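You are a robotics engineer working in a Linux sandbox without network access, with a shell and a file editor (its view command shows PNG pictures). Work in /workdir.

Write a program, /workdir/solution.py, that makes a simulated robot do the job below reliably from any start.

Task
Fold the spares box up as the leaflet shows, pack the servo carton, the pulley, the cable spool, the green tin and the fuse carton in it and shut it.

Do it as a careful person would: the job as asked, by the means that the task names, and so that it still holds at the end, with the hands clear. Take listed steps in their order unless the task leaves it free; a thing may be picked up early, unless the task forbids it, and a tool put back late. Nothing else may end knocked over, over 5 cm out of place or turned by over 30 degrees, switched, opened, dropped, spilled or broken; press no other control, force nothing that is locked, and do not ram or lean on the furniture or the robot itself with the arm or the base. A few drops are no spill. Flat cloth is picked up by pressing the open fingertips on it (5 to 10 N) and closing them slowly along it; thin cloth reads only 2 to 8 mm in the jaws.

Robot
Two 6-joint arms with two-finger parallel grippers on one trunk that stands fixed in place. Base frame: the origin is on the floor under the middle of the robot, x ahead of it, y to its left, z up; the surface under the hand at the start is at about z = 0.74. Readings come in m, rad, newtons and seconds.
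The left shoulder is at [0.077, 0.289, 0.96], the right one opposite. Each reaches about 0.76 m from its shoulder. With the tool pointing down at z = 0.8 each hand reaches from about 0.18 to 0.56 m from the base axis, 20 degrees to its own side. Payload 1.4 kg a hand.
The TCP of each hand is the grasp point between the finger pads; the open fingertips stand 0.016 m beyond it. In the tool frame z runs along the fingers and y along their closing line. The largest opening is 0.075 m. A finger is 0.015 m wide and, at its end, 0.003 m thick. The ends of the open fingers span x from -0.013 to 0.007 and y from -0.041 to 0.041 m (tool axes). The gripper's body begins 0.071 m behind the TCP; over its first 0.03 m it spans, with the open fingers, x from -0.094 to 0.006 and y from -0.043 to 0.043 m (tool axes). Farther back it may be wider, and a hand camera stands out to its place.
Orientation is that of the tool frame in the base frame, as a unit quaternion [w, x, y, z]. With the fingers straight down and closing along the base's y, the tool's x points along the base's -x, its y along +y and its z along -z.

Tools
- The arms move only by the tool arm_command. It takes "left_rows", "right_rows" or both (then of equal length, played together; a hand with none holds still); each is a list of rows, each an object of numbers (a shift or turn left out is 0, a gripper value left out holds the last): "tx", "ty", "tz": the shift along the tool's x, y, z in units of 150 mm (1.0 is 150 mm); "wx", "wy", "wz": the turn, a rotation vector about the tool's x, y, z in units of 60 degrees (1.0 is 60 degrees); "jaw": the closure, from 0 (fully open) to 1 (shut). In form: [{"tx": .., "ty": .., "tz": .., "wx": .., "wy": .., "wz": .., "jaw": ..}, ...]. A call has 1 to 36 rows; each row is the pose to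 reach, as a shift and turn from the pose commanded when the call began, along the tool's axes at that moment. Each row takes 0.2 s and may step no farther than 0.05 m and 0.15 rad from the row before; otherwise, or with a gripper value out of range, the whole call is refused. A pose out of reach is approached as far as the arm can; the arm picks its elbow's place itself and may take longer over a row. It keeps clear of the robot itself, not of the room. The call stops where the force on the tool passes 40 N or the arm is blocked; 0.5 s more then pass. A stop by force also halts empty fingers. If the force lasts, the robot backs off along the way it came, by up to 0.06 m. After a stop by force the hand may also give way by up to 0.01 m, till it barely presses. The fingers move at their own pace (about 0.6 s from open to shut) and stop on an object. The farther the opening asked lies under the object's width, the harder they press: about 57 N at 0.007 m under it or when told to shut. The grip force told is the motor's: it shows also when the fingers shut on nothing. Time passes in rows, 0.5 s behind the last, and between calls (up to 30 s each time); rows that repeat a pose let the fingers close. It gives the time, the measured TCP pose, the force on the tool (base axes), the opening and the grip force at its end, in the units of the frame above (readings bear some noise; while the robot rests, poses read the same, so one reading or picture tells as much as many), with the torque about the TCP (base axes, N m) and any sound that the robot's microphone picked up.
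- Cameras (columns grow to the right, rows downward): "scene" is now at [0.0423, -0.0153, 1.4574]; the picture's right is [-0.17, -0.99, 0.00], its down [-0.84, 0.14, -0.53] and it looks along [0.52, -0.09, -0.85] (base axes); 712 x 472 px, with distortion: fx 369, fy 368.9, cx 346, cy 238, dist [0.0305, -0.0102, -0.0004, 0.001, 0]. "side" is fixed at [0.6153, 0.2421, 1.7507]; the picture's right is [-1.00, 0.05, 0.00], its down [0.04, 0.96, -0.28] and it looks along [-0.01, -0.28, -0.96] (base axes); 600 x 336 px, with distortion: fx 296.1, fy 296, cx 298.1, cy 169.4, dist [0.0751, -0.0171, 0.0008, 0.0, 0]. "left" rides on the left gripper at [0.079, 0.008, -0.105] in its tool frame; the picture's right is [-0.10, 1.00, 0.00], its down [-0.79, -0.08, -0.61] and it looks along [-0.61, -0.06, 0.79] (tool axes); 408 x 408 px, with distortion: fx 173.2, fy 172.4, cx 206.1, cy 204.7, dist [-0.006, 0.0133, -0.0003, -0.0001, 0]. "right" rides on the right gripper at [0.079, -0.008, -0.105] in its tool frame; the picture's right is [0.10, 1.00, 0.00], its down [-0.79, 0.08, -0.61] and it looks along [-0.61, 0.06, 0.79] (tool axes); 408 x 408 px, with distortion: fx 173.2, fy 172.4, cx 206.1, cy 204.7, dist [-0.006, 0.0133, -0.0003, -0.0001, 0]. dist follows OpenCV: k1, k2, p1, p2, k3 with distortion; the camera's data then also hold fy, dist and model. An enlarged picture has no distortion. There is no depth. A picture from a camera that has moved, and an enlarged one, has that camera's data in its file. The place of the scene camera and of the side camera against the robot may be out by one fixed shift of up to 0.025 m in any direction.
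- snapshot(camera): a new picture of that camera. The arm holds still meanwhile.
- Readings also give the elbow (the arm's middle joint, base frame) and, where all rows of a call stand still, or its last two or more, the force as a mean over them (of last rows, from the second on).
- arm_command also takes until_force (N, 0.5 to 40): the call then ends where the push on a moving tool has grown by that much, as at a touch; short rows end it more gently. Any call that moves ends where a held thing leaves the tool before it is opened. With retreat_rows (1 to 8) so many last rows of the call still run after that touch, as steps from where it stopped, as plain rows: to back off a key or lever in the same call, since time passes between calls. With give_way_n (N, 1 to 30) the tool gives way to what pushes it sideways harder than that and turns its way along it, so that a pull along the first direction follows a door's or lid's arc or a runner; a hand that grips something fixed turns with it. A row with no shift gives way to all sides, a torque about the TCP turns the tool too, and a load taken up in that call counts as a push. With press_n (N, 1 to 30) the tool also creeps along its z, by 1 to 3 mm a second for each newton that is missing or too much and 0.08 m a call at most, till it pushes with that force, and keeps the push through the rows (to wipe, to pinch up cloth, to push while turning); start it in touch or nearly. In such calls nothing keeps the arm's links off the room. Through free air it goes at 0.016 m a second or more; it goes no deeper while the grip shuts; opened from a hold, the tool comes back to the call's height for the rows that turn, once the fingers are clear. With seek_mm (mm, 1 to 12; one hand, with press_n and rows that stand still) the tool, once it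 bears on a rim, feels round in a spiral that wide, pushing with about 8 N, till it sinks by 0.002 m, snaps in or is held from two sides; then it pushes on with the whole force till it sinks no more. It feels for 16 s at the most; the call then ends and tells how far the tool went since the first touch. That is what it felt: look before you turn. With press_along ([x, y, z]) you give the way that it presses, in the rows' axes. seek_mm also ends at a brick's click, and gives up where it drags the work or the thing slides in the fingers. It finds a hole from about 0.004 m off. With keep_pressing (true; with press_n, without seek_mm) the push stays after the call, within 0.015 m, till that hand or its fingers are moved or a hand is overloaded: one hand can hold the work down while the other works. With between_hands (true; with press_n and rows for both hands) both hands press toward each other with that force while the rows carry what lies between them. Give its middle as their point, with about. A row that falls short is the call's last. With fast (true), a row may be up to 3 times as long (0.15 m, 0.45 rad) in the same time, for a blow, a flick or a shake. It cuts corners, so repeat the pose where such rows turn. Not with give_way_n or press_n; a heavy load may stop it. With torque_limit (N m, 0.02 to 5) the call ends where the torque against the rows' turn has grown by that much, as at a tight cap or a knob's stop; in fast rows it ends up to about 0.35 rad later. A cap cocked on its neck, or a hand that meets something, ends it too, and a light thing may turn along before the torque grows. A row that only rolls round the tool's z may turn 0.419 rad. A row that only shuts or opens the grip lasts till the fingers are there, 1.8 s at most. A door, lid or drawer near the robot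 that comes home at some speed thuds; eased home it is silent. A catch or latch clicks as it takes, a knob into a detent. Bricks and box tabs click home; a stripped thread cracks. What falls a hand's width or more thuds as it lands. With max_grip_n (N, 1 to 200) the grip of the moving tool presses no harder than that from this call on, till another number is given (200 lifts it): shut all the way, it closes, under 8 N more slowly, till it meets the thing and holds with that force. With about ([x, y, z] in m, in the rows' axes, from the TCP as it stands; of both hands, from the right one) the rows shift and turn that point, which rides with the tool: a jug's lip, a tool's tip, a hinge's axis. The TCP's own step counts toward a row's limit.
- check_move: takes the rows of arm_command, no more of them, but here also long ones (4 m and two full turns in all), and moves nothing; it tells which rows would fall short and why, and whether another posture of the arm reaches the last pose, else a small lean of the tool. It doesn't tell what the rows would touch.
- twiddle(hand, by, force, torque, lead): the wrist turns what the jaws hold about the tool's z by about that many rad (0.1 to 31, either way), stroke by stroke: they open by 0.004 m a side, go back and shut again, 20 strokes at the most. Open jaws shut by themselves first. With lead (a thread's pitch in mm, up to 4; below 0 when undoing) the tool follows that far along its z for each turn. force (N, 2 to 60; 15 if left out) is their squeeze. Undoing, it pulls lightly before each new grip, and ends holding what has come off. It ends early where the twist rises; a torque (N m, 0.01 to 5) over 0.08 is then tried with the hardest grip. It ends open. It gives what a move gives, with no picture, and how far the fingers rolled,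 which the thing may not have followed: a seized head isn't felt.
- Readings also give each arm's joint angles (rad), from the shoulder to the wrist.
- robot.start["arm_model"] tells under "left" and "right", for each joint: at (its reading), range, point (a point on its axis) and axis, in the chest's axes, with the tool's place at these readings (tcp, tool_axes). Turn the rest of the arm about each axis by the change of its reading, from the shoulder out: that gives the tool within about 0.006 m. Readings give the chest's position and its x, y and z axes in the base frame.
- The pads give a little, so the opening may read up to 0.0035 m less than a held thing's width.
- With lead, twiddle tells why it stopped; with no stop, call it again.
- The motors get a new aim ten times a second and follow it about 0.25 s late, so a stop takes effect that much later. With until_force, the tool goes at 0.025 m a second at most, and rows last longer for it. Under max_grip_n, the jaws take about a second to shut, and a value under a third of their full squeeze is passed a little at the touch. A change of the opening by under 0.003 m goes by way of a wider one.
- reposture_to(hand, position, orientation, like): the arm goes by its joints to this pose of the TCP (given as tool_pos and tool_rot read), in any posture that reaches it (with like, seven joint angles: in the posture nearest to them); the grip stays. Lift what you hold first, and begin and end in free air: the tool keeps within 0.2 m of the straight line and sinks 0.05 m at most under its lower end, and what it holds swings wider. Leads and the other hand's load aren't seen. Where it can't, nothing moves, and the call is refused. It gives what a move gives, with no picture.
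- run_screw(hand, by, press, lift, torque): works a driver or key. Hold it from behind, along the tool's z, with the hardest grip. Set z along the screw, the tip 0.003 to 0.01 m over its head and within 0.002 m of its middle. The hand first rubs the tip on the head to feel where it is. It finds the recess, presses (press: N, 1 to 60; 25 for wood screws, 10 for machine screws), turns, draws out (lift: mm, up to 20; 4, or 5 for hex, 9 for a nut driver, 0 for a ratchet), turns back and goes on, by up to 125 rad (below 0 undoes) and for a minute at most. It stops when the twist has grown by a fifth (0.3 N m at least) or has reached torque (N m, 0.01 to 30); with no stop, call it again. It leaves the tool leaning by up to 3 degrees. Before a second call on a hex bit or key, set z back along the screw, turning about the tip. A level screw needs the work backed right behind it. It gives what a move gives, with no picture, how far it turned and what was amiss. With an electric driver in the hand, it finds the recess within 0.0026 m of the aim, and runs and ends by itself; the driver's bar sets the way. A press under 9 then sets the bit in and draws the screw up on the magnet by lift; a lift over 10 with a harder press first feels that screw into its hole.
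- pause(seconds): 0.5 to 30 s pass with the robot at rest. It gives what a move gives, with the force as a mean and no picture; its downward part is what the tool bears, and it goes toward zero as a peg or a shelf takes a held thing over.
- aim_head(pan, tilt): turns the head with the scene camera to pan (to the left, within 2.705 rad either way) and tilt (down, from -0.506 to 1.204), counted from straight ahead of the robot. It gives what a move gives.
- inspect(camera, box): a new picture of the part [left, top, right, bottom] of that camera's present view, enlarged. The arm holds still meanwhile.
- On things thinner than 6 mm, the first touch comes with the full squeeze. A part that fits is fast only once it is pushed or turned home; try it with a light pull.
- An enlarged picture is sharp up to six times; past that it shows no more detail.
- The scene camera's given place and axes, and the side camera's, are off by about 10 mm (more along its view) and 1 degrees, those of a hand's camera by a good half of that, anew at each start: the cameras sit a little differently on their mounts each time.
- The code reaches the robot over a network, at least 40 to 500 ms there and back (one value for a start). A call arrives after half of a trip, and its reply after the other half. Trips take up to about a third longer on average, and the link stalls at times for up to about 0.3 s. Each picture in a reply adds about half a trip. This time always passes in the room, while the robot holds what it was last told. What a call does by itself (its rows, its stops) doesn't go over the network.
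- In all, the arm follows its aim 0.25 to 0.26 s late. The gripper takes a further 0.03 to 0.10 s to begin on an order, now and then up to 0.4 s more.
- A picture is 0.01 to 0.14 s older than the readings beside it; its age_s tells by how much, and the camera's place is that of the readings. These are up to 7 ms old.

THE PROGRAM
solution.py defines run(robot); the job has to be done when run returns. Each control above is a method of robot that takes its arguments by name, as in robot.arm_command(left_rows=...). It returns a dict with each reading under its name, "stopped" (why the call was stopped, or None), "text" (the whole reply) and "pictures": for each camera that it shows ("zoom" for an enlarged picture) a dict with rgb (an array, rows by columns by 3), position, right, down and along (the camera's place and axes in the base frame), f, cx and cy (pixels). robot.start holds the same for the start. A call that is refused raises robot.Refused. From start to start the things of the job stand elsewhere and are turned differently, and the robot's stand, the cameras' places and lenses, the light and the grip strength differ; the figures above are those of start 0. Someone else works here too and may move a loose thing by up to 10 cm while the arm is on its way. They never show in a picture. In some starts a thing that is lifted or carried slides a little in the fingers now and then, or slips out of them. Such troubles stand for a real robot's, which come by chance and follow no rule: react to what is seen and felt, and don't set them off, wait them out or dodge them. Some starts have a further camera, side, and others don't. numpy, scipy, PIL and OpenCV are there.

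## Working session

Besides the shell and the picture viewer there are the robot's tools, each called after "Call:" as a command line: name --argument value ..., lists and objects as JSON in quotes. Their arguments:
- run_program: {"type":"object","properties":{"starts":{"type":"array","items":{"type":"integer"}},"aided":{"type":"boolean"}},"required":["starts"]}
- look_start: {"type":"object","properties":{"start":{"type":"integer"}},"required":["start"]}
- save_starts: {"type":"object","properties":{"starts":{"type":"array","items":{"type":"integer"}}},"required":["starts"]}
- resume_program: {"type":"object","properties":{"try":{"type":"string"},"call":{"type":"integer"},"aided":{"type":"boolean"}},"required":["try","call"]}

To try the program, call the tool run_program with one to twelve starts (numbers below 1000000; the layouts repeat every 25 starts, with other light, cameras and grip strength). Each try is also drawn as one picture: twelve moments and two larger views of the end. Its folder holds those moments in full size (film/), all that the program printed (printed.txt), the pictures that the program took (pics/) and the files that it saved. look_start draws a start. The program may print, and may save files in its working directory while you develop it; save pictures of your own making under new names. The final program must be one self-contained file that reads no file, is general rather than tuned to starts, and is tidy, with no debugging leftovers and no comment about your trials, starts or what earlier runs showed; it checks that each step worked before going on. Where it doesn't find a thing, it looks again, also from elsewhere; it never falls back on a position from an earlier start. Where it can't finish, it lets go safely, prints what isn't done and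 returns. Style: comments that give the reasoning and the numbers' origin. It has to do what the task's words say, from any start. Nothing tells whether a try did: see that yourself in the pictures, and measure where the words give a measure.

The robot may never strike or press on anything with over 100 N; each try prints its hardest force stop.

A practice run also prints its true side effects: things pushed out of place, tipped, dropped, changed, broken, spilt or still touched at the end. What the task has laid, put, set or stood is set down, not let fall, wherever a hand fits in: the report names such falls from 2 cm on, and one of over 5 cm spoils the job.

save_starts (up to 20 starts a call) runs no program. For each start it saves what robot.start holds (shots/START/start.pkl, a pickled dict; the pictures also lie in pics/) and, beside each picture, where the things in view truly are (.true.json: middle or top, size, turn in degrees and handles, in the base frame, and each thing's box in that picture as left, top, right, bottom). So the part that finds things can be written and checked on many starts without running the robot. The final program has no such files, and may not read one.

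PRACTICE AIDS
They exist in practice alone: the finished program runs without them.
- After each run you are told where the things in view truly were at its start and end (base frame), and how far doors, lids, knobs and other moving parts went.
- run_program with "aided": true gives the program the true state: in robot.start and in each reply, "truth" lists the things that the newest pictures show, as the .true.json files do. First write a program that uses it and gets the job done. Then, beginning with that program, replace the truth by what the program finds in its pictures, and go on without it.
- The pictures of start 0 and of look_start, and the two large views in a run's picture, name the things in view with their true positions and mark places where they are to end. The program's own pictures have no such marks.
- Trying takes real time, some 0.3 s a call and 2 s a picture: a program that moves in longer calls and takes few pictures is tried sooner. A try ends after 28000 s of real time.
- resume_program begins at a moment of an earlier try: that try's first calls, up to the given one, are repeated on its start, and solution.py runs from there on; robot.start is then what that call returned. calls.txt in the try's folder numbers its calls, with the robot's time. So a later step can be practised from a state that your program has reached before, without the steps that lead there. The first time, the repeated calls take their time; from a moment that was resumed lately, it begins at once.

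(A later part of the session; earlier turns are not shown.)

View /workdir/dev/a.png

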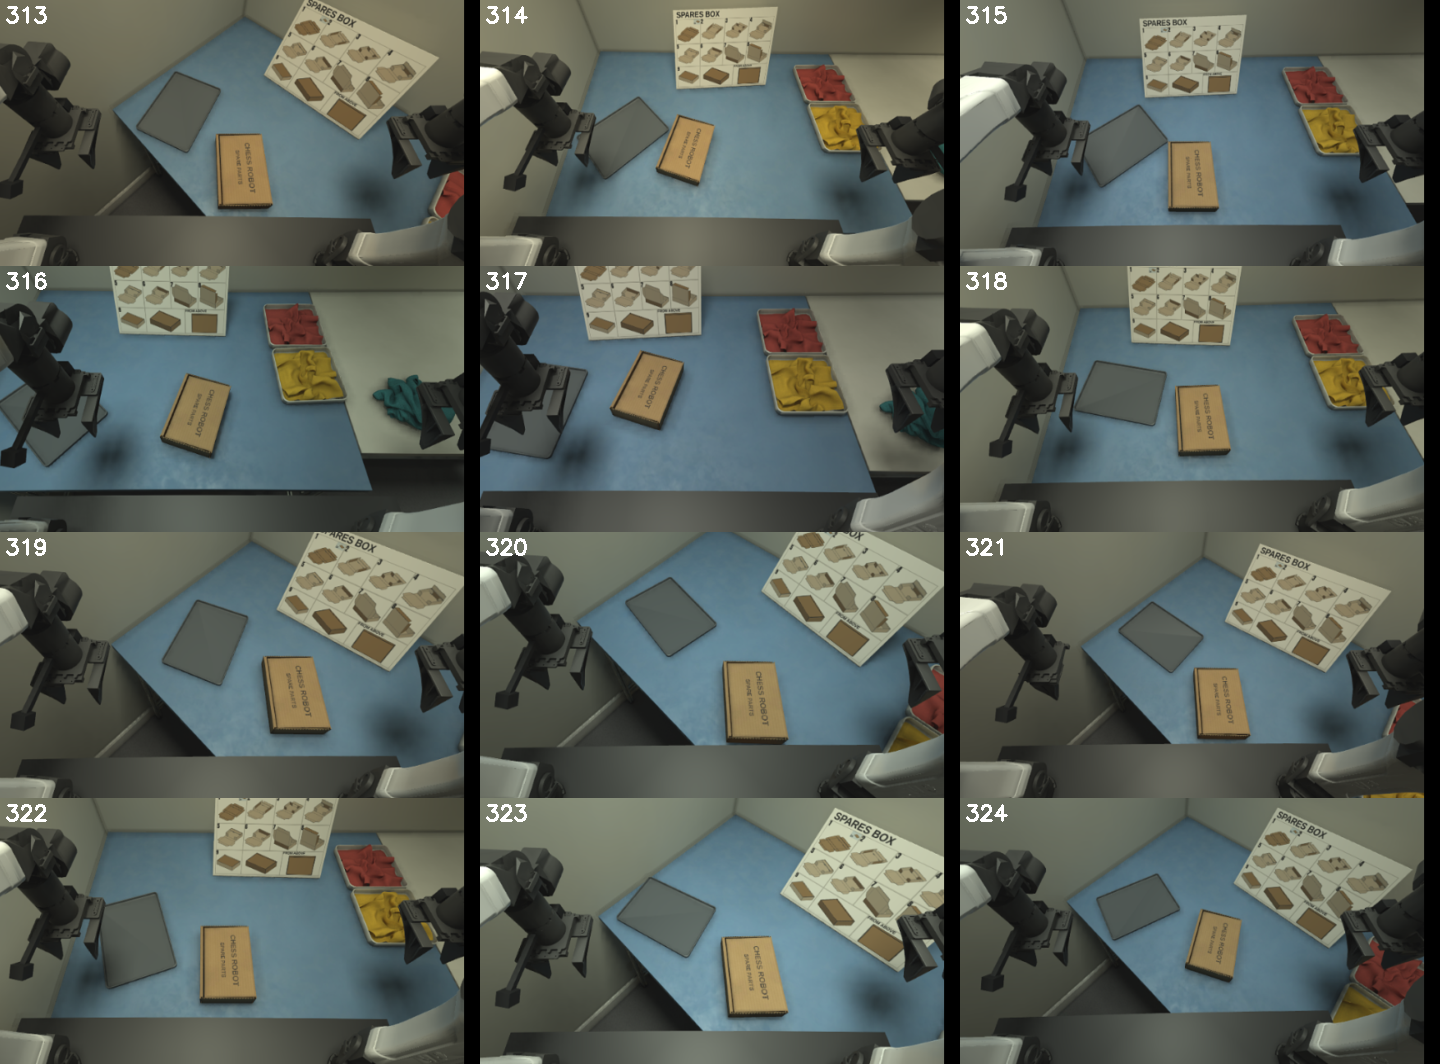

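Call:
run_program --starts '[301,302,303,304,305,306,307,308,309,310,311,312]'

```text
start 301: the program ran to its end; ended at 1442 s after 633 calls; force stops 1, the hardest at 40 N; side effects: none; picture: runs/082_start301/film.png
truly, at the start (base frame, m): spares box middle [0.28, -0.199, 0.741], turned -141.0 degrees; servo carton middle [0.673, 0.009, 0.757], turned -145.0 degrees; spares box inside top [0.281, -0.2, 0.743], turned -141.0 degrees; pulley middle [0.588, -0.044, 0.756], turned -145.0 degrees; cable spool middle [0.617, 0.092, 0.756], turned -145.0 degrees; green tin middle [0.519, 0.054, 0.756], turned -145.0 degrees; fuse carton middle [0.555, 0.162, 0.755], turned -145.0 degrees; spares box left front ear middle [0.321, -0.036, 0.741], turned to -0.0 degrees (shut 90.0, open 0.0); spares box front wall middle [0.218, -0.122, 0.741], turned to -0.0 degrees (shut 90.0, open 0.0); spares box left side middle [0.385, -0.115, 0.741], turned to 0.0 degrees (shut 90.0, open 0.0); spares box wall top middle [0.202, -0.101, 0.741], turned to -0.0 degrees (shut 90.0, open 0.0); spares box inner wall middle [0.186, -0.082, 0.741], turned to 0.0 degrees (shut 90.0, open 0.0); spares box back wall middle [0.342, -0.277, 0.741], turned to -0.0 degrees (shut 90.0, open 0.0); spares box left back ear middle [0.446, -0.193, 0.741], turned to 0.0 degrees (shut 90.0, open 0.0); spares box right side middle [0.175, -0.283, 0.741], turned to 0.0 degrees (shut 90.0, open 0.0); spares box right back ear middle [0.237, -0.36, 0.741], turned to 0.0 degrees (shut 90.0, open 0.0)
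truly, at the end (base frame, m): spares box middle [0.403, -0.21, 0.741], turned 165.0 degrees; servo carton middle [0.363, -0.229, 0.756], turned -166.0 degrees; spares box inside top [0.402, -0.211, 0.743], turned 165.0 degrees; pulley middle [0.431, -0.251, 0.755], turned -140.0 degrees; cable spool middle [0.348, -0.165, 0.755], turned -60.0 degrees; green tin middle [0.411, -0.18, 0.755], turned -50.0 degrees; fuse carton middle [0.469, -0.202, 0.754], turned -148.0 degrees; spares box right back ear middle [0.3, -0.258, 0.764], turned to 89.4 degrees (shut 90.0, open 0.0); spares box back wall middle [0.382, -0.285, 0.764], turned to 87.3 degrees (shut 90.0, open 0.0); spares box left back ear middle [0.466, -0.304, 0.764], turned to 89.4 degrees (shut 90.0, open 0.0); spares box lid middle [0.401, -0.217, 0.785], turned to 93.9 degrees (shut 90.0, open 0.0); spares box right lid wing middle [0.3, -0.186, 0.768], turned to 95.3 degrees (shut 90.0, open 0.0); yellow duster middle [0.039, -0.678, 0.756]; spares box right side middle [0.295, -0.18, 0.764], turned to 89.4 degrees (shut 90.0, open 0.0); wash dish middle [0.043, -0.679, 0.753], turned -135.0 degrees; box leaflet middle [0.615, -0.516, 0.873], turned -141.0 degrees
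truly, parts that move: spares box left front ear turns from 90 (shut) to 0 (open) degrees: -0 at the start, -3.2 to 144.1 on the way, 89.6 at the end; spares box front wall turns from 90 (shut) to 0 (open) degrees: -0 at the start, -0.2 to 92.8 on the way, 89.3 at the end; spares box left side turns from 90 (shut) to 0 (open) degrees: 0 at the start, 0 to 136 on the way, 90.1 at the end; spares box wall top turns from 90 (shut) to 0 (open) degrees: -0 at the start, -0 to 96.5 on the way, 86.7 at the end; spares box inner wall turns from 90 (shut) to 0 (open) degrees: 0 at the start, -0.7 to 109.5 on the way, 92.3 at the end; spares box back wall turns from 90 (shut) to 0 (open) degrees: -0 at the start, -0.3 to 90.6 on the way, 87.3 at the end; spares box left back ear turns from 90 (shut) to 0 (open) degrees: 0 at the start, -3.2 to 150.6 on the way, 89.4 at the end; spares box right side turns from 90 (shut) to 0 (open) degrees: 0 at the start, 0 to 133.6 on the way, 89.4 at the end
Trying again, since the left side would not fold.
The box is folded, packed and shut.

start 302: the program ran to its end; ended at 1790 s after 735 calls; force stops 0; side effects: none; picture: runs/082_start302/film.png
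truly, at the start (base frame, m): spares box middle [0.268, -0.213, 0.741], turned -135.0 degrees; servo carton middle [0.491, 0.028, 0.757], turned 37.0 degrees; spares box inside top [0.27, -0.215, 0.743], turned -135.0 degrees; pulley middle [0.574, 0.085, 0.756], turned 37.0 degrees; cable spool middle [0.55, -0.053, 0.756], turned 37.0 degrees; green tin middle [0.646, -0.011, 0.756], turned 37.0 degrees; fuse carton middle [0.614, -0.121, 0.755], turned 37.0 degrees; spares box back wall middle [0.338, -0.284, 0.741], turned to -0.0 degrees (shut 90.0, open 0.0); spares box left side middle [0.364, -0.119, 0.741], turned to 0.0 degrees (shut 90.0, open 0.0); spares box left back ear middle [0.433, -0.19, 0.741], turned to 0.0 degrees (shut 90.0, open 0.0); spares box front wall middle [0.199, -0.143, 0.741], turned to -0.0 degrees (shut 90.0, open 0.0); spares box lid middle [0.404, -0.351, 0.741], turned to 0.0 degrees (shut 90.0, open 0.0); spares box left front ear middle [0.292, -0.047, 0.741], turned to -0.0 degrees (shut 90.0, open 0.0); spares box left lid wing middle [0.495, -0.266, 0.741], turned to 0.0 degrees (shut 90.0, open 0.0); spares box wall top middle [0.18, -0.124, 0.741], turned to -0.0 degrees (shut 90.0, open 0.0); spares box right side middle [0.173, -0.308, 0.741], turned to 0.0 degrees (shut 90.0, open 0.0)
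truly, at the end (base frame, m): spares box middle [0.336, -0.18, 0.741], turned 178.0 degrees; servo carton middle [0.297, -0.213, 0.756], turned 57.0 degrees; spares box inside top [0.336, -0.181, 0.743], turned 178.0 degrees; pulley middle [0.373, -0.219, 0.755], turned 43.0 degrees; cable spool middle [0.277, -0.145, 0.755], turned 70.0 degrees; green tin middle [0.339, -0.147, 0.755], turned 139.0 degrees; fuse carton middle [0.402, -0.151, 0.754], turned 58.0 degrees; yellow duster middle [0.075, -0.642, 0.756]; spares box right back ear middle [0.247, -0.25, 0.764], turned to 89.4 degrees (shut 90.0, open 0.0); wash dish middle [0.079, -0.643, 0.753], turned -135.0 degrees; spares box back wall middle [0.333, -0.257, 0.764], turned to 87.4 degrees (shut 90.0, open 0.0); spares box left back ear middle [0.419, -0.256, 0.763], turned to 89.4 degrees (shut 90.0, open 0.0); spares box right lid wing middle [0.231, -0.181, 0.766], turned to 96.2 degrees (shut 90.0, open 0.0); spares box lid middle [0.336, -0.187, 0.783], turned to 95.1 degrees (shut 90.0, open 0.0); spares box right side middle [0.224, -0.176, 0.764], turned to 89.7 degrees (shut 90.0, open 0.0); red cloth middle [0.236, -0.8, 0.754]
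truly, parts that move: spares box back wall turns from 90 (shut) to 0 (open) degrees: -0 at the start, -0.7 to 90.6 on the way, 87.4 at the end; spares box left side turns from 90 (shut) to 0 (open) degrees: 0 at the start, 0 to 137.3 on the way, 91.3 at the end; spares box left back ear turns from 90 (shut) to 0 (open) degrees: 0 at the start, -5.9 to 158.7 on the way, 89.4 at the end; spares box front wall turns from 90 (shut) to 0 (open) degrees: -0 at the start, -5.4 to 92.6 on the way, 89.4 at the end; spares box lid turns from 90 (shut) to 0 (open) degrees: 0 at the start, -0.6 to 95.1 on the way, 95.1 at the end; spares box left front ear turns from 90 (shut) to 0 (open) degrees: -0 at the start, -5.9 to 143.1 on the way, 89.6 at the end; spares box left lid wing turns from 90 (shut) to 0 (open) degrees: 0 at the start, 0 to 163.3 on the way, 96.6 at the end; spares box wall top turns from 90 (shut) to 0 (open) degrees: -0 at the start, -0 to 98.6 on the way, 91.2 at the end
Trying again, since the left front ear jammed.
Trying again, since the lid does not stay shut.
Trying again, since the lid does not stay shut.
The box is folded, packed and shut.

start 303: the program ran to its end; ended at 1460 s after 616 calls; force stops 1, the hardest at 40 N; side effects: none; picture: runs/082_start303/film.png
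truly, at the start (base frame, m): spares box middle [0.294, -0.179, 0.741], turned -133.0 degrees; servo carton middle [0.72, 0.009, 0.757], turned -129.0 degrees; spares box inside top [0.295, -0.181, 0.743], turned -133.0 degrees; pulley middle [0.653, -0.065, 0.756], turned -129.0 degrees; cable spool middle [0.644, 0.074, 0.756], turned -129.0 degrees; green tin middle [0.56, 0.011, 0.756], turned -129.0 degrees; fuse carton middle [0.566, 0.125, 0.755], turned -129.0 degrees; spares box back wall middle [0.366, -0.248, 0.741], turned to -0.0 degrees (shut 90.0, open 0.0); spares box left front ear middle [0.313, -0.012, 0.741], turned to -0.0 degrees (shut 90.0, open 0.0); spares box left side middle [0.387, -0.082, 0.741], turned to 0.0 degrees (shut 90.0, open 0.0); spares box left back ear middle [0.458, -0.15, 0.741], turned to 0.0 degrees (shut 90.0, open 0.0); spares box right side middle [0.202, -0.277, 0.741], turned to 0.0 degrees (shut 90.0, open 0.0); spares box right back ear middle [0.274, -0.344, 0.741], turned to 0.0 degrees (shut 90.0, open 0.0); spares box lid middle [0.434, -0.312, 0.741], turned to 0.0 degrees (shut 90.0, open 0.0); spares box front wall middle [0.222, -0.111, 0.741], turned to -0.0 degrees (shut 90.0, open 0.0); spares box wall top middle [0.203, -0.093, 0.741], turned to -0.0 degrees (shut 90.0, open 0.0)
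truly, at the end (base frame, m): spares box middle [0.345, -0.179, 0.741], turned -180.0 degrees; servo carton middle [0.309, -0.213, 0.756], turned 166.0 degrees; spares box inside top [0.345, -0.181, 0.743], turned -180.0 degrees; pulley middle [0.382, -0.211, 0.755], turned -107.0 degrees; cable spool middle [0.283, -0.153, 0.755], turned -48.0 degrees; green tin middle [0.349, -0.152, 0.755], turned -8.0 degrees; fuse carton middle [0.411, -0.152, 0.754], turned -136.0 degrees; spares box right back ear middle [0.26, -0.253, 0.764], turned to 89.4 degrees (shut 90.0, open 0.0); spares box back wall middle [0.346, -0.256, 0.764], turned to 87.4 degrees (shut 90.0, open 0.0); yellow duster middle [0.04, -0.677, 0.756]; wash dish middle [0.044, -0.679, 0.753], turned -135.0 degrees; spares box right lid wing middle [0.239, -0.185, 0.766], turned to 90.9 degrees (shut 90.0, open 0.0); spares box right side middle [0.234, -0.18, 0.764], turned to 90.0 degrees (shut 90.0, open 0.0); spares box lid middle [0.345, -0.186, 0.783], turned to 95.2 degrees (shut 90.0, open 0.0); spares box left back ear middle [0.432, -0.252, 0.764], turned to 89.4 degrees (shut 90.0, open 0.0); box leaflet middle [0.589, -0.558, 0.873], turned -132.0 degrees
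truly, parts that move: spares box back wall turns from 90 (shut) to 0 (open) degrees: -0 at the start, -0.6 to 90.7 on the way, 87.4 at the end; spares box left front ear turns from 90 (shut) to 0 (open) degrees: -0 at the start, -5.3 to 145.4 on the way, 89.6 at the end; spares box left side turns from 90 (shut) to 0 (open) degrees: 0 at the start, -0.2 to 137 on the way, 89.7 at the end; spares box left back ear turns from 90 (shut) to 0 (open) degrees: 0 at the start, -5.3 to 153.8 on the way, 89.4 at the end; spares box right side turns from 90 (shut) to 0 (open) degrees: 0 at the start, 0 to 137.1 on the way, 90 at the end; spares box right back ear turns from 90 (shut) to 0 (open) degrees: 0 at the start, -5.5 to 159.7 on the way, 89.4 at the end; spares box lid turns from 90 (shut) to 0 (open) degrees: 0 at the start, -0.5 to 95.2 on the way, 95.2 at the end; spares box front wall turns from 90 (shut) to 0 (open) degrees: -0 at the start, -0.1 to 91.9 on the way, 89.3 at the end
Trying again, since the left side would not fold.
The box is folded, packed and shut.

start 304: the program ran to its end; ended at 1523 s after 616 calls; force stops 1, the hardest at 40 N; side effects: none; picture: runs/082_start304/film.png
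truly, at the start (base frame, m): spares box middle [0.392, -0.246, 0.741], turned -158.0 degrees; servo carton middle [0.558, 0.085, 0.757], turned 26.0 degrees; spares box inside top [0.392, -0.248, 0.743], turned -158.0 degrees; pulley middle [0.65, 0.125, 0.756], turned 26.0 degrees; cable spool middle [0.601, -0.005, 0.756], turned 26.0 degrees; green tin middle [0.703, 0.017, 0.756], turned 26.0 degrees; fuse carton middle [0.651, -0.084, 0.755], turned 26.0 degrees; spares box front wall middle [0.354, -0.154, 0.741], turned to -0.0 degrees (shut 90.0, open 0.0); spares box wall top middle [0.344, -0.13, 0.741], turned to -0.0 degrees (shut 90.0, open 0.0); spares box right side middle [0.268, -0.297, 0.741], turned to 0.0 degrees (shut 90.0, open 0.0); spares box right front ear middle [0.229, -0.203, 0.741], turned to -0.0 degrees (shut 90.0, open 0.0); spares box inner wall middle [0.334, -0.107, 0.741], turned to 0.0 degrees (shut 90.0, open 0.0); spares box back wall middle [0.43, -0.338, 0.741], turned to -0.0 degrees (shut 90.0, open 0.0); spares box right back ear middle [0.306, -0.388, 0.741], turned to 0.0 degrees (shut 90.0, open 0.0); spares box left side middle [0.516, -0.195, 0.741], turned to 0.0 degrees (shut 90.0, open 0.0); spares box left front ear middle [0.477, -0.101, 0.741], turned to -0.0 degrees (shut 90.0, open 0.0)
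truly, at the end (base frame, m): spares box middle [0.355, -0.295, 0.741], turned -177.0 degrees; servo carton middle [0.32, -0.33, 0.756], turned 49.0 degrees; spares box inside top [0.355, -0.297, 0.743], turned -177.0 degrees; pulley middle [0.393, -0.325, 0.755], turned -81.0 degrees; cable spool middle [0.292, -0.27, 0.755], turned 65.0 degrees; green tin middle [0.357, -0.265, 0.755], turned 85.0 degrees; fuse carton middle [0.421, -0.264, 0.754], turned 47.0 degrees; spares box right back ear middle [0.272, -0.373, 0.764], turned to 89.4 degrees (shut 90.0, open 0.0); spares box back wall middle [0.358, -0.373, 0.764], turned to 87.3 degrees (shut 90.0, open 0.0); spares box right lid wing middle [0.25, -0.305, 0.767], turned to 97.4 degrees (shut 90.0, open 0.0); spares box right side middle [0.243, -0.301, 0.764], turned to 89.4 degrees (shut 90.0, open 0.0); yellow duster middle [0.146, -0.642, 0.756]; spares box lid middle [0.355, -0.302, 0.784], turned to 94.2 degrees (shut 90.0, open 0.0); wash dish middle [0.15, -0.643, 0.753], turned -135.0 degrees; spares box left back ear middle [0.444, -0.365, 0.764], turned to 89.4 degrees (shut 90.0, open 0.0); spares box right front ear middle [0.268, -0.226, 0.764], turned to 89.6 degrees (shut 90.0, open 0.0)
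truly, parts that move: spares box front wall turns from 90 (shut) to 0 (open) degrees: -0 at the start, -0.1 to 91.7 on the way, 89.4 at the end; spares box wall top turns from 90 (shut) to 0 (open) degrees: -0 at the start, -0 to 98 on the way, 85.4 at the end; spares box right side turns from 90 (shut) to 0 (open) degrees: 0 at the start, 0 to 138.4 on the way, 89.4 at the end; spares box right front ear turns from 90 (shut) to 0 (open) degrees: -0 at the start, -8.2 to 144.4 on the way, 89.6 at the end; spares box inner wall turns from 90 (shut) to 0 (open) degrees: 0 at the start, -1.3 to 109.6 on the way, 93.7 at the end; spares box back wall turns from 90 (shut) to 0 (open) degrees: -0 at the start, -0.3 to 90.6 on the way, 87.3 at the end; spares box right back ear turns from 90 (shut) to 0 (open) degrees: 0 at the start, -8.2 to 162.4 on the way, 89.4 at the end; spares box left side turns from 90 (shut) to 0 (open) degrees: 0 at the start, 0 to 138.6 on the way, 89.8 at the end
The box is folded, packed and shut.

start 305: the program ran to its end; ended at 1860 s after 691 calls; force stops 1, the hardest at 40 N; side effects: sp servo was dropped, not set down; servo carton was let fall 8 cm into its place; picture: runs/082_start305/film.png
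truly, at the start (base frame, m): spares box middle [0.416, -0.196, 0.741], turned -57.0 degrees; servo carton middle [0.474, 0.145, 0.757], turned 107.0 degrees; spares box inside top [0.417, -0.195, 0.743], turned -57.0 degrees; pulley middle [0.449, 0.242, 0.756], turned 107.0 degrees; cable spool middle [0.57, 0.173, 0.756], turned 107.0 degrees; green tin middle [0.564, 0.278, 0.756], turned 107.0 degrees; fuse carton middle [0.656, 0.21, 0.755], turned 107.0 degrees; spares box left side middle [0.343, -0.083, 0.741], turned to 0.0 degrees (shut 90.0, open 0.0); spares box left front ear middle [0.258, -0.139, 0.741], turned to -0.0 degrees (shut 90.0, open 0.0); spares box left back ear middle [0.425, -0.03, 0.741], turned to 0.0 degrees (shut 90.0, open 0.0); spares box front wall middle [0.333, -0.25, 0.741], turned to -0.0 degrees (shut 90.0, open 0.0); spares box back wall middle [0.499, -0.142, 0.741], turned to -0.0 degrees (shut 90.0, open 0.0); spares box wall top middle [0.311, -0.264, 0.741], turned to -0.0 degrees (shut 90.0, open 0.0); spares box left lid wing middle [0.512, 0.015, 0.741], turned to 0.0 degrees (shut 90.0, open 0.0); spares box inner wall middle [0.29, -0.278, 0.741], turned to -0.0 degrees (shut 90.0, open 0.0); spares box lid middle [0.578, -0.09, 0.741], turned to 0.0 degrees (shut 90.0, open 0.0)
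truly, at the end (base frame, m): spares box middle [0.398, -0.054, 0.741], turned 180.0 degrees; servo carton middle [0.398, 0.058, 0.753], turned 177.0 degrees; spares box inside top [0.398, -0.056, 0.743], turned 180.0 degrees; pulley middle [0.438, -0.087, 0.755], turned 177.0 degrees; cable spool middle [0.332, -0.028, 0.755], turned 166.0 degrees; green tin middle [0.397, -0.027, 0.755], turned -152.0 degrees; fuse carton middle [0.46, -0.03, 0.754], turned 136.0 degrees; spares box lid flap middle [0.398, -0.3, 0.84], turned to 59.1 degrees (shut 90.0, open 0.0); spares box right lid wing middle [0.293, -0.231, 0.803], turned to 97.7 degrees (shut 90.0, open 0.0); spares box right front ear middle [0.315, 0.019, 0.765], turned to 89.6 degrees (shut 90.0, open 0.0); spares box lid middle [0.398, -0.237, 0.787], turned to 15.1 degrees (shut 90.0, open 0.0); spares box wall top middle [0.398, 0.019, 0.787], turned to 85.4 degrees (shut 90.0, open 0.0); spares box front wall middle [0.398, 0.023, 0.764], turned to 89.4 degrees (shut 90.0, open 0.0); spares box inner wall middle [0.398, 0.016, 0.765], turned to 93.7 degrees (shut 90.0, open 0.0); spares tray middle [0.553, 0.224, 0.746], turned 109.0 degrees; spares box left lid wing middle [0.502, -0.232, 0.803], turned to 97.9 degrees (shut 90.0, open 0.0)
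truly, parts that move: spares box left side turns from 90 (shut) to 0 (open) degrees: 0 at the start, 0 to 137.1 on the way, 90.1 at the end; spares box left front ear turns from 90 (shut) to 0 (open) degrees: -0 at the start, -5.5 to 145.1 on the way, 89.6 at the end; spares box left back ear turns from 90 (shut) to 0 (open) degrees: 0 at the start, -5.5 to 155.1 on the way, 88.8 at the end; spares box front wall turns from 90 (shut) to 0 (open) degrees: -0 at the start, -0.2 to 93.4 on the way, 89.4 at the end; spares box back wall turns from 90 (shut) to 0 (open) degrees: -0 at the start, -0.2 to 39 on the way, 14 at the end; spares box wall top turns from 90 (shut) to 0 (open) degrees: -0 at the start, -0 to 97.2 on the way, 85.4 at the end; spares box left lid wing turns from 90 (shut) to 0 (open) degrees: 0 at the start, 0 to 163.3 on the way, 97.9 at the end; spares box inner wall turns from 90 (shut) to 0 (open) degrees: -0 at the start, -1.1 to 109.6 on the way, 93.7 at the end
Trying again, since the box does not look as it should.
Trying again, since the box does not look as it should.
Trying again, since the box does not look as it should.
Trying again, since the servo carton slipped out of the fingers.
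Trying again, since the servo carton is not where it was.
Trying again, since the servo carton is not where it was.
Trying again, since the servo carton is not where it was.
Trying again, since the servo carton is not where it was.
Trying again, since the servo carton is not where it was.
Trying again, since the servo carton is not where it was.
Giving up: Failed('the servo carton is not where it was'). Not done: finding the things, servo carton, counting the things, putting the tray back, lid

start 306: the program ran to its end; ended at 1544 s after 596 calls; force stops 0; side effects: none; picture: runs/082_start306/film.png
truly, at the start (base frame, m): spares box middle [0.256, -0.249, 0.741], turned -142.0 degrees; servo carton middle [0.597, -0.156, 0.757], turned 130.0 degrees; spares box inside top [0.257, -0.25, 0.743], turned -142.0 degrees; pulley middle [0.537, -0.076, 0.756], turned 130.0 degrees; cable spool middle [0.676, -0.093, 0.756], turned 130.0 degrees; green tin middle [0.63, 0.001, 0.756], turned 130.0 degrees; fuse carton middle [0.741, -0.026, 0.755], turned 130.0 degrees; spares box left back ear middle [0.422, -0.244, 0.741], turned to 0.0 degrees (shut 90.0, open 0.0); spares box back wall middle [0.317, -0.327, 0.741], turned to -0.0 degrees (shut 90.0, open 0.0); spares box left side middle [0.362, -0.166, 0.741], turned to 0.0 degrees (shut 90.0, open 0.0); spares box left lid wing middle [0.474, -0.327, 0.741], turned to 0.0 degrees (shut 90.0, open 0.0); spares box lid middle [0.375, -0.401, 0.741], turned to 0.0 degrees (shut 90.0, open 0.0); spares box left front ear middle [0.299, -0.086, 0.741], turned to -0.0 degrees (shut 90.0, open 0.0); spares box lid flap middle [0.43, -0.472, 0.741], turned to 0.0 degrees (shut 90.0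, open 0.0); spares box right back ear middle [0.211, -0.409, 0.741], turned to 0.0 degrees (shut 90.0, open 0.0); spares box front wall middle [0.195, -0.17, 0.741], turned to -0.0 degrees (shut 90.0, open 0.0)
truly, at the end (base frame, m): spares box middle [0.356, -0.222, 0.741], turned 179.0 degrees; servo carton middle [0.318, -0.252, 0.756], turned 163.0 degrees; spares box inside top [0.356, -0.224, 0.743], turned 179.0 degrees; pulley middle [0.392, -0.256, 0.755], turned 84.0 degrees; cable spool middle [0.29, -0.189, 0.755], turned -57.0 degrees; green tin middle [0.357, -0.191, 0.755], turned -171.0 degrees; fuse carton middle [0.42, -0.195, 0.754], turned 135.0 degrees; spares box right back ear middle [0.268, -0.293, 0.764], turned to 89.4 degrees (shut 90.0, open 0.0); spares box back wall middle [0.354, -0.3, 0.764], turned to 87.4 degrees (shut 90.0, open 0.0); spares box right lid wing middle [0.251, -0.225, 0.766], turned to 97.1 degrees (shut 90.0, open 0.0); spares box right side middle [0.245, -0.219, 0.764], turned to 89.7 degrees (shut 90.0, open 0.0); spares box lid middle [0.356, -0.229, 0.783], turned to 95.2 degrees (shut 90.0, open 0.0); spares box left back ear middle [0.44, -0.298, 0.764], turned to 89.4 degrees (shut 90.0, open 0.0); yellow duster middle [0.04, -0.677, 0.756]; wash dish middle [0.044, -0.679, 0.753], turned -135.0 degrees; box leaflet middle [0.556, -0.588, 0.873], turned -130.0 degrees
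truly, parts that move: spares box left back ear turns from 90 (shut) to 0 (open) degrees: 0 at the start, -7.5 to 157 on the way, 89.4 at the end; spares box back wall turns from 90 (shut) to 0 (open) degrees: -0 at the start, -0.4 to 90.6 on the way, 87.4 at the end; spares box left side turns from 90 (shut) to 0 (open) degrees: 0 at the start, 0 to 138 on the way, 90.1 at the end; spares box left lid wing turns from 90 (shut) to 0 (open) degrees: 0 at the start, 0 to 163.7 on the way, 97.5 at the end; spares box lid turns from 90 (shut) to 0 (open) degrees: 0 at the start, -0.8 to 95.2 on the way, 95.2 at the end; spares box left front ear turns from 90 (shut) to 0 (open) degrees: -0 at the start, -7.5 to 141.3 on the way, 89.6 at the end; spares box lid flap turns from 90 (shut) to 0 (open) degrees: 0 at the start, 0 to 117.6 on the way, 84.4 at the end; spares box right back ear turns from 90 (shut) to 0 (open) degrees: 0 at the start, -7 to 164.9 on the way, 89.4 at the end
The box is folded, packed and shut.

start 307: the program ran to its end; ended at 1562 s after 631 calls; force stops 0; side effects: none; picture: runs/082_start307/film.png
truly, at the start (base frame, m): spares box middle [0.327, -0.118, 0.741], turned -152.0 degrees; servo carton middle [0.69, 0.172, 0.757], turned -39.0 degrees; spares box inside top [0.328, -0.119, 0.743], turned -152.0 degrees; pulley middle [0.764, 0.105, 0.756], turned -39.0 degrees; cable spool middle [0.625, 0.096, 0.756], turned -39.0 degrees; green tin middle [0.688, 0.012, 0.756], turned -39.0 degrees; fuse carton middle [0.574, 0.018, 0.755], turned -39.0 degrees; spares box front wall middle [0.281, -0.03, 0.741], turned to -0.0 degrees (shut 90.0, open 0.0); spares box wall top middle [0.269, -0.007, 0.741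], turned to -0.0 degrees (shut 90.0, open 0.0); spares box back wall middle [0.374, -0.206, 0.741], turned to -0.0 degrees (shut 90.0, open 0.0); spares box left side middle [0.446, -0.055, 0.741], turned to 0.0 degrees (shut 90.0, open 0.0); spares box inner wall middle [0.257, 0.015, 0.741], turned to -0.0 degrees (shut 90.0, open 0.0); spares box right side middle [0.209, -0.18, 0.741], turned to 0.0 degrees (shut 90.0, open 0.0); spares box left front ear middle [0.398, 0.035, 0.741], turned to -0.0 degrees (shut 90.0, open 0.0); spares box right front ear middle [0.161, -0.09, 0.741], turned to -0.0 degrees (shut 90.0, open 0.0); spares box left back ear middle [0.492, -0.142, 0.741], turned to 0.0 degrees (shut 90.0, open 0.0)
truly, at the end (base frame, m): spares box middle [0.366, -0.156, 0.741], turned -176.0 degrees; servo carton middle [0.334, -0.188, 0.756], turned -176.0 degrees; spares box inside top [0.367, -0.157, 0.743], turned -176.0 degrees; pulley middle [0.405, -0.188, 0.755], turned -87.0 degrees; cable spool middle [0.3, -0.131, 0.755], turned 43.0 degrees; green tin middle [0.364, -0.125, 0.755], turned -107.0 degrees; fuse carton middle [0.428, -0.119, 0.754], turned -41.0 degrees; yellow duster middle [0.111, -0.607, 0.756]; wash dish middle [0.115, -0.608, 0.753], turned -135.0 degrees; spares box right back ear middle [0.286, -0.235, 0.764], turned to 89.4 degrees (shut 90.0, open 0.0); spares box back wall middle [0.372, -0.233, 0.764], turned to 87.4 degrees (shut 90.0, open 0.0); spares box right lid wing middle [0.262, -0.169, 0.766], turned to 96.2 degrees (shut 90.0, open 0.0); red cloth middle [0.272, -0.765, 0.754]; spares box right side middle [0.255, -0.164, 0.764], turned to 89.7 degrees (shut 90.0, open 0.0); wash dish middle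 [0.272, -0.765, 0.753], turned -135.0 degrees; spares box lid middle [0.367, -0.163, 0.783], turned to 95.2 degrees (shut 90.0, open 0.0)
truly, parts that move: spares box front wall turns from 90 (shut) to 0 (open) degrees: -0 at the start, -0.1 to 93.6 on the way, 89.4 at the end; spares box wall top turns from 90 (shut) to 0 (open) degrees: -0 at the start, -0 to 96.8 on the way, 83.3 at the end; spares box back wall turns from 90 (shut) to 0 (open) degrees: -0 at the start, -0.1 to 90.6 on the way, 87.4 at the end; spares box left side turns from 90 (shut) to 0 (open) degrees: 0 at the start, 0 to 138.4 on the way, 89.8 at the end; spares box inner wall turns from 90 (shut) to 0 (open) degrees: -0 at the start, -1.1 to 109.9 on the way, 95.7 at the end; spares box right side turns from 90 (shut) to 0 (open) degrees: 0 at the start, 0 to 137.9 on the way, 89.7 at the end; spares box left front ear turns from 90 (shut) to 0 (open) degrees: -0 at the start, -8.2 to 139.9 on the way, 89.6 at the end; spares box right front ear turns from 90 (shut) to 0 (open) degrees: -0 at the start, -7.2 to 139.9 on the way, 89.6 at the end
The box is folded, packed and shut.

start 308: the program ran to its end; ended at 1677 s after 661 calls; force stops 8, the hardest at 40 N; side effects: none; picture: runs/082_start308/film.png
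truly, at the start (base frame, m): spares box middle [0.357, -0.248, 0.741], turned -160.0 degrees; servo carton middle [0.697, 0.088, 0.757], turned -88.0 degrees; spares box inside top [0.357, -0.249, 0.743], turned -160.0 degrees; pulley middle [0.695, -0.012, 0.756], turned -88.0 degrees; cable spool middle [0.597, 0.087, 0.756], turned -88.0 degrees; green tin middle [0.575, -0.015, 0.756], turned -88.0 degrees; fuse carton middle [0.504, 0.075, 0.755], turned -88.0 degrees; spares box front wall middle [0.322, -0.155, 0.741], turned to -0.0 degrees (shut 90.0, open 0.0); spares box wall top middle [0.313, -0.13, 0.741], turned to -0.0 degrees (shut 90.0, open 0.0); spares box inner wall middle [0.304, -0.107, 0.741], turned to 0.0 degrees (shut 90.0, open 0.0); spares box right side middle [0.231, -0.295, 0.741], turned to 0.0 degrees (shut 90.0, open 0.0); spares box right front ear middle [0.195, -0.199, 0.741], turned to -0.0 degrees (shut 90.0, open 0.0); spares box back wall middle [0.391, -0.341, 0.741], turned to -0.0 degrees (shut 90.0, open 0.0); spares box left side middle [0.482, -0.201, 0.741], turned to 0.0 degrees (shut 90.0, open 0.0); spares box left front ear middle [0.446, -0.105, 0.741], turned to -0.0 degrees (shut 90.0, open 0.0); spares box right back ear middle [0.266, -0.387, 0.741], turned to 0.0 degrees (shut 90.0, open 0.0)
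truly, at the end (base frame, m): spares box middle [0.344, -0.236, 0.741], turned 179.0 degrees; servo carton middle [0.309, -0.272, 0.756], turned -77.0 degrees; spares box inside top [0.344, -0.238, 0.743], turned 179.0 degrees; pulley middle [0.377, -0.271, 0.755], turned 67.0 degrees; cable spool middle [0.281, -0.205, 0.755], turned -88.0 degrees; green tin middle [0.345, -0.207, 0.755], turned 33.0 degrees; fuse carton middle [0.411, -0.208, 0.754], turned 134.0 degrees; spares box right back ear middle [0.257, -0.308, 0.764], turned to 89.4 degrees (shut 90.0, open 0.0); spares box back wall middle [0.343, -0.314, 0.764], turned to 87.4 degrees (shut 90.0, open 0.0); yellow duster middle [0.111, -0.677, 0.756]; wash dish middle [0.114, -0.679, 0.753], turned -135.0 degrees; spares box right lid wing middle [0.239, -0.24, 0.766], turned to 96.4 degrees (shut 90.0, open 0.0); spares box right side middle [0.232, -0.235, 0.764], turned to 89.7 degrees (shut 90.0, open 0.0); spares box lid middle [0.344, -0.243, 0.783], turned to 95.2 degrees (shut 90.0, open 0.0); spares box left back ear middle [0.429, -0.311, 0.764], turned to 89.4 degrees (shut 90.0, open 0.0); spares box right front ear middle [0.262, -0.162, 0.764], turned to 89.6 degrees (shut 90.0, open 0.0)
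truly, parts that move: spares box front wall turns from 90 (shut) to 0 (open) degrees: -0 at the start, -0.2 to 93 on the way, 89.3 at the end; spares box wall top turns from 90 (shut) to 0 (open) degrees: -0 at the start, -0 to 97.2 on the way, 88.7 at the end; spares box inner wall turns from 90 (shut) to 0 (open) degrees: 0 at the start, -0.6 to 108.5 on the way, 90.4 at the end; spares box right side turns from 90 (shut) to 0 (open) degrees: 0 at the start, 0 to 139.2 on the way, 89.7 at the end; spares box right front ear turns from 90 (shut) to 0 (open) degrees: -0 at the start, -10 to 136.7 on the way, 89.6 at the end; spares box back wall turns from 90 (shut) to 0 (open) degrees: -0 at the start, -0.2 to 90.6 on the way, 87.4 at the end; spares box left side turns from 90 (shut) to 0 (open) degrees: 0 at the start, 0 to 137.7 on the way, 90 at the end; spares box left front ear turns from 90 (shut) to 0 (open) degrees: -0 at the start, -6.9 to 148.1 on the way, 89.6 at the end
Trying again, since the right side would not fold.
The box is folded, packed and shut.

start 309: the program ran to its end; ended at 2030 s after 856 calls; force stops 3, the hardest at 40 N; side effects: none; picture: runs/082_start309/film.png
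truly, at the start (base frame, m): spares box middle [0.461, -0.186, 0.741], turned -117.0 degrees; servo carton middle [0.34, 0.213, 0.757], turned 73.0 degrees; spares box inside top [0.462, -0.187, 0.743], turned -117.0 degrees; pulley middle [0.374, 0.306, 0.756], turned 73.0 degrees; cable spool middle [0.434, 0.181, 0.756], turned 73.0 degrees; green tin middle [0.489, 0.27, 0.756], turned 73.0 degrees; fuse carton middle [0.526, 0.162, 0.755], turned 73.0 degrees; spares box inner wall middle [0.326, -0.119, 0.741], turned to 0.0 degrees (shut 90.0, open 0.0); spares box wall top middle [0.349, -0.13, 0.741], turned to -0.0 degrees (shut 90.0, open 0.0); spares box front wall middle [0.372, -0.141, 0.741], turned to -0.0 degrees (shut 90.0, open 0.0); spares tray middle [0.445, 0.23, 0.746], turned 73.0 degrees; spares box left front ear middle [0.429, -0.02, 0.741], turned to -0.0 degrees (shut 90.0, open 0.0); spares box right front ear middle [0.31, -0.26, 0.741], turned to -0.0 degrees (shut 90.0, open 0.0); spares box left side middle [0.521, -0.066, 0.741], turned to 0.0 degrees (shut 90.0, open 0.0); spares box right side middle [0.401, -0.306, 0.741], turned to 0.0 degrees (shut 90.0, open 0.0); spares box back wall middle [0.549, -0.23, 0.741], turned to -0.0 degrees (shut 90.0, open 0.0)
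truly, at the end (base frame, m): spares box middle [0.379, -0.062, 0.741], turned 169.0 degrees; servo carton middle [0.337, -0.091, 0.756], turned 168.0 degrees; spares box inside top [0.379, -0.064, 0.743], turned 169.0 degrees; pulley middle [0.412, -0.105, 0.755], turned 4.0 degrees; cable spool middle [0.32, -0.016, 0.755], turned 134.0 degrees; green tin middle [0.386, -0.035, 0.755], turned 56.0 degrees; fuse carton middle [0.451, -0.05, 0.754], turned -141.0 degrees; spares tray middle [0.446, 0.229, 0.746], turned 73.0 degrees; spares box right front ear middle [0.311, 0.025, 0.764], turned to 89.6 degrees (shut 90.0, open 0.0); spares box wall top middle [0.393, 0.01, 0.786], turned to 91.1 degrees (shut 90.0, open 0.0); spares box front wall middle [0.394, 0.013, 0.764], turned to 89.4 degrees (shut 90.0, open 0.0); spares box inner wall middle [0.392, 0.006, 0.764], turned to 88.0 degrees (shut 90.0, open 0.0); spares box lid flap middle [0.391, 0.002, 0.762], turned to 84.9 degrees (shut 90.0, open 0.0); spares box right side middle [0.269, -0.041, 0.764], turned to 89.6 degrees (shut 90.0, open 0.0); spares box right lid wing middle [0.274, -0.047, 0.766], turned to 94.2 degrees (shut 90.0, open 0.0); spares box lid middle [0.378, -0.069, 0.783], turned to 94.8 degrees (shut 90.0, open 0.0)
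truly, parts that move: spares box inner wall turns from 90 (shut) to 0 (open) degrees: 0 at the start, -0.4 to 103.6 on the way, 88 at the end; spares box wall top turns from 90 (shut) to 0 (open) degrees: -0 at the start, -0.1 to 97.5 on the way, 91.1 at the end; spares box front wall turns from 90 (shut) to 0 (open) degrees: -0 at the start, -0.9 to 92 on the way, 89.4 at the end; spares box left front ear turns from 90 (shut) to 0 (open) degrees: -0 at the start, -6.7 to 143.9 on the way, 89.6 at the end; spares box right front ear turns from 90 (shut) to 0 (open) degrees: -0 at the start, -3 to 138.8 on the way, 89.6 at the end; spares box left side turns from 90 (shut) to 0 (open) degrees: 0 at the start, 0 to 137.7 on the way, 89.6 at the end; spares box right side turns from 90 (shut) to 0 (open) degrees: 0 at the start, 0 to 135.9 on the way, 89.6 at the end; spares box back wall turns from 90 (shut) to 0 (open) degrees: -0 at the start, -2.6 to 90.8 on the way, 87.7 at the end
Trying again, since the right front ear jammed.
Trying again, since the right back ear jammed.
Trying again, since the back wall would not stay bent.
Trying again, since the lid's flap would not go in.
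Trying again, since the lid's wings would not go in.
Trying again, since the lid's wings would not go in.
Trying again, since the lid's wings would not go in.
The box is folded, packed and shut.

start 310: the program ran to its end; ended at 1413 s after 616 calls; force stops 0; side effects: none; picture: runs/082_start310/film.png
truly, at the start (base frame, m): spares box middle [0.41, -0.093, 0.741], turned -123.0 degrees; servo carton middle [0.743, 0.225, 0.757], turned -72.0 degrees; spares box inside top [0.411, -0.094, 0.743], turned -123.0 degrees; pulley middle [0.769, 0.128, 0.756], turned -72.0 degrees; cable spool middle [0.647, 0.197, 0.756], turned -72.0 degrees; green tin middle [0.654, 0.092, 0.756], turned -72.0 degrees; fuse carton middle [0.562, 0.159, 0.755], turned -72.0 degrees; spares box left front ear middle [0.399, 0.075, 0.741], turned to -0.0 degrees (shut 90.0, open 0.0); spares box right front ear middle [0.251, -0.149, 0.741], turned to -0.0 degrees (shut 90.0, open 0.0); spares box wall top middle [0.305, -0.024, 0.741], turned to -0.0 degrees (shut 90.0, open 0.0); spares box inner wall middle [0.284, -0.01, 0.741], turned to 0.0 degrees (shut 90.0, open 0.0); spares box front wall middle [0.327, -0.038, 0.741], turned to -0.0 degrees (shut 90.0, open 0.0); spares box right side middle [0.336, -0.205, 0.741], turned to 0.0 degrees (shut 90.0, open 0.0); spares box left side middle [0.484, 0.019, 0.741], turned to 0.0 degrees (shut 90.0, open 0.0); spares box right back ear middle [0.418, -0.259, 0.741], turned to 0.0 degrees (shut 90.0, open 0.0); spares box back wall middle [0.493, -0.148, 0.741], turned to -0.0 degrees (shut 90.0, open 0.0)
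truly, at the end (base frame, m): spares box middle [0.376, -0.099, 0.741], turned 179.0 degrees; servo carton middle [0.337, -0.134, 0.756], turned 179.0 degrees; spares box inside top [0.376, -0.101, 0.743], turned 179.0 degrees; pulley middle [0.413, -0.136, 0.755], turned -125.0 degrees; cable spool middle [0.314, -0.072, 0.755], turned -34.0 degrees; green tin middle [0.378, -0.076, 0.755], turned -65.0 degrees; fuse carton middle [0.442, -0.075, 0.754], turned -151.0 degrees; yellow duster middle [0.146, -0.571, 0.756]; wash dish middle [0.15, -0.573, 0.753], turned -135.0 degrees; red cloth middle [0.307, -0.73, 0.754]; wash dish middle [0.307, -0.73, 0.753], turned -135.0 degrees; spares box right front ear middle [0.294, -0.024, 0.764], turned to 89.6 degrees (shut 90.0, open 0.0); spares box right back ear middle [0.289, -0.171, 0.764], turned to 89.4 degrees (shut 90.0, open 0.0); spares box wall top middle [0.377, -0.025, 0.787], turned to 90.4 degrees (shut 90.0, open 0.0); spares box front wall middle [0.377, -0.022, 0.764], turned to 89.3 degrees (shut 90.0, open 0.0); spares box back wall middle [0.375, -0.176, 0.764], turned to 87.4 degrees (shut 90.0, open 0.0)
truly, parts that move: spares box left front ear turns from 90 (shut) to 0 (open) degrees: -0 at the start, -0.4 to 145.1 on the way, 89.6 at the end; spares box right front ear turns from 90 (shut) to 0 (open) degrees: -0 at the start, -2.9 to 136.7 on the way, 89.6 at the end; spares box wall top turns from 90 (shut) to 0 (open) degrees: -0 at the start, -0 to 98.1 on the way, 90.4 at the end; spares box inner wall turns from 90 (shut) to 0 (open) degrees: 0 at the start, -1.1 to 105.7 on the way, 88.7 at the end; spares box front wall turns from 90 (shut) to 0 (open) degrees: -0 at the start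, -0.1 to 93.5 on the way, 89.3 at the end; spares box right side turns from 90 (shut) to 0 (open) degrees: 0 at the start, 0 to 135.8 on the way, 89.7 at the end; spares box left side turns from 90 (shut) to 0 (open) degrees: 0 at the start, 0 to 134.3 on the way, 89.2 at the end; spares box right back ear turns from 90 (shut) to 0 (open) degrees: 0 at the start, -2.9 to 159.8 on the way, 89.4 at the end
Trying again, since the servo carton slipped out of the fingers.
The box is folded, packed and shut.

start 311: the program ran to its end; ended at 1497 s after 620 calls; force stops 1, the hardest at 40 N; side effects: none; picture: runs/082_start311/film.png
truly, at the start (base frame, m): spares box middle [0.272, -0.186, 0.741], turned -134.0 degrees; servo carton middle [0.736, -0.02, 0.757], turned -127.0 degrees; spares box inside top [0.273, -0.187, 0.743], turned -134.0 degrees; pulley middle [0.672, -0.097, 0.756], turned -127.0 degrees; cable spool middle [0.657, 0.042, 0.756], turned -127.0 degrees; green tin middle [0.576, -0.025, 0.756], turned -127.0 degrees; fuse carton middle [0.576, 0.089, 0.755], turned -127.0 degrees; spares box back wall middle [0.343, -0.255, 0.741], turned to -0.0 degrees (shut 90.0, open 0.0); spares box left back ear middle [0.436, -0.159, 0.741], turned to 0.0 degrees (shut 90.0, open 0.0); spares box left side middle [0.365, -0.09, 0.741], turned to 0.0 degrees (shut 90.0, open 0.0); spares box lid middle [0.41, -0.321, 0.741], turned to 0.0 degrees (shut 90.0, open 0.0); spares box front wall middle [0.201, -0.116, 0.741], turned to -0.0 degrees (shut 90.0, open 0.0); spares box left lid wing middle [0.499, -0.234, 0.741], turned to 0.0 degrees (shut 90.0, open 0.0); spares box left front ear middle [0.292, -0.019,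 0.741], turned to -0.0 degrees (shut 90.0, open 0.0); spares box wall top middle [0.182, -0.098, 0.741], turned to -0.0 degrees (shut 90.0, open 0.0); spares box right back ear middle [0.249, -0.35, 0.741], turned to 0.0 degrees (shut 90.0, open 0.0)
truly, at the end (base frame, m): spares box middle [0.349, -0.258, 0.741], turned -178.0 degrees; servo carton middle [0.311, -0.292, 0.756], turned 167.0 degrees; spares box inside top [0.349, -0.26, 0.743], turned -178.0 degrees; pulley middle [0.386, -0.291, 0.755], turned -103.0 degrees; cable spool middle [0.281, -0.234, 0.755], turned -124.0 degrees; green tin middle [0.348, -0.23, 0.755], turned -165.0 degrees; fuse carton middle [0.411, -0.23, 0.754], turned -133.0 degrees; spares box right back ear middle [0.266, -0.335, 0.764], turned to 89.4 degrees (shut 90.0, open 0.0); spares box back wall middle [0.352, -0.336, 0.764], turned to 87.4 degrees (shut 90.0, open 0.0); spares box right lid wing middle [0.244, -0.267, 0.766], turned to 95.4 degrees (shut 90.0, open 0.0); spares box right side middle [0.237, -0.262, 0.764], turned to 89.6 degrees (shut 90.0, open 0.0); yellow duster middle [0.075, -0.642, 0.756]; spares box lid middle [0.349, -0.265, 0.784], turned to 94.9 degrees (shut 90.0, open 0.0); wash dish middle [0.079, -0.643, 0.753], turned -135.0 degrees; spares box left back ear middle [0.438, -0.328, 0.764], turned to 89.4 degrees (shut 90.0, open 0.0); spares box wall top middle [0.346, -0.185, 0.787], turned to 90.2 degrees (shut 90.0, open 0.0)
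truly, parts that move: spares box back wall turns from 90 (shut) to 0 (open) degrees: -0 at the start, -0.5 to 90.6 on the way, 87.4 at the end; spares box left back ear turns from 90 (shut) to 0 (open) degrees: 0 at the start, -7.9 to 155 on the way, 89.4 at the end; spares box left side turns from 90 (shut) to 0 (open) degrees: 0 at the start, 0 to 138.3 on the way, 89.7 at the end; spares box lid turns from 90 (shut) to 0 (open) degrees: 0 at the start, -0.7 to 94.9 on the way, 94.9 at the end; spares box front wall turns from 90 (shut) to 0 (open) degrees: -0 at the start, -0.2 to 92.7 on the way, 89.3 at the end; spares box left lid wing turns from 90 (shut) to 0 (open) degrees: 0 at the start, 0 to 165 on the way, 97.8 at the end; spares box left front ear turns from 90 (shut) to 0 (open) degrees: -0 at the start, -8 to 142.4 on the way, 89.6 at the end; spares box wall top turns from 90 (shut) to 0 (open) degrees: -0 at the start, -0 to 96.6 on the way, 90.2 at the end
The box is folded, packed and shut.

start 312: the program ran to its end; ended at 1555 s after 602 calls; force stops 1, the hardest at 40 N; side effects: none; picture: runs/082_start312/film.png
truly, at the start (base frame, m): spares box middle [0.428, -0.21, 0.741], turned -105.0 degrees; servo carton middle [0.54, 0.164, 0.757], turned -146.0 degrees; spares box inside top [0.429, -0.211, 0.743], turned -105.0 degrees; pulley middle [0.455, 0.112, 0.756], turned -146.0 degrees; cable spool middle [0.486, 0.248, 0.756], turned -146.0 degrees; green tin middle [0.387, 0.212, 0.756], turned -146.0 degrees; fuse carton middle [0.426, 0.32, 0.755], turned -146.0 degrees; spares box wall top middle [0.307, -0.178, 0.741], turned to -0.0 degrees (shut 90.0, open 0.0); spares box inner wall middle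 [0.282, -0.172, 0.741], turned to 0.0 degrees (shut 90.0, open 0.0); spares box front wall middle [0.332, -0.185, 0.741], turned to -0.0 degrees (shut 90.0, open 0.0); spares box left front ear middle [0.364, -0.055, 0.741], turned to -0.0 degrees (shut 90.0, open 0.0); spares tray middle [0.447, 0.216, 0.746], turned -146.0 degrees; spares box left side middle [0.462, -0.081, 0.741], turned to 0.0 degrees (shut 90.0, open 0.0); spares box right front ear middle [0.295, -0.314, 0.741], turned to -0.0 degrees (shut 90.0, open 0.0); spares box right side middle [0.393, -0.34, 0.741], turned to 0.0 degrees (shut 90.0, open 0.0); spares box back wall middle [0.524, -0.236, 0.741], turned to -0.0 degrees (shut 90.0, open 0.0)
truly, at the end (base frame, m): spares box middle [0.401, -0.093, 0.741], turned -177.0 degrees; servo carton middle [0.367, -0.128, 0.756], turned 167.0 degrees; spares box inside top [0.401, -0.095, 0.743], turned -177.0 degrees; pulley middle [0.442, -0.128, 0.755], turned -95.0 degrees; cable spool middle [0.336, -0.073, 0.755], turned -84.0 degrees; green tin middle [0.402, -0.061, 0.755], turned -114.0 degrees; fuse carton middle [0.463, -0.061, 0.754], turned 107.0 degrees; spares tray middle [0.448, 0.216, 0.746], turned -146.0 degrees; spares box right front ear middle [0.314, -0.025, 0.764], turned to 89.6 degrees (shut 90.0, open 0.0); spares box right back ear middle [0.319, -0.171, 0.764], turned to 89.4 degrees (shut 90.0, open 0.0); spares box wall top middle [0.397, -0.02, 0.787], turned to 87.5 degrees (shut 90.0, open 0.0); spares box front wall middle [0.397, -0.017, 0.764], turned to 89.3 degrees (shut 90.0, open 0.0); spares box inner wall middle [0.397, -0.024, 0.765], turned to 91.6 degrees (shut 90.0, open 0.0); spares box lid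 flap middle [0.397, -0.028, 0.762], turned to 84.4 degrees (shut 90.0, open 0.0); spares box back wall middle [0.405, -0.171, 0.764], turned to 87.4 degrees (shut 90.0, open 0.0); spares box right lid wing middle [0.296, -0.104, 0.766], turned to 96.4 degrees (shut 90.0, open 0.0)
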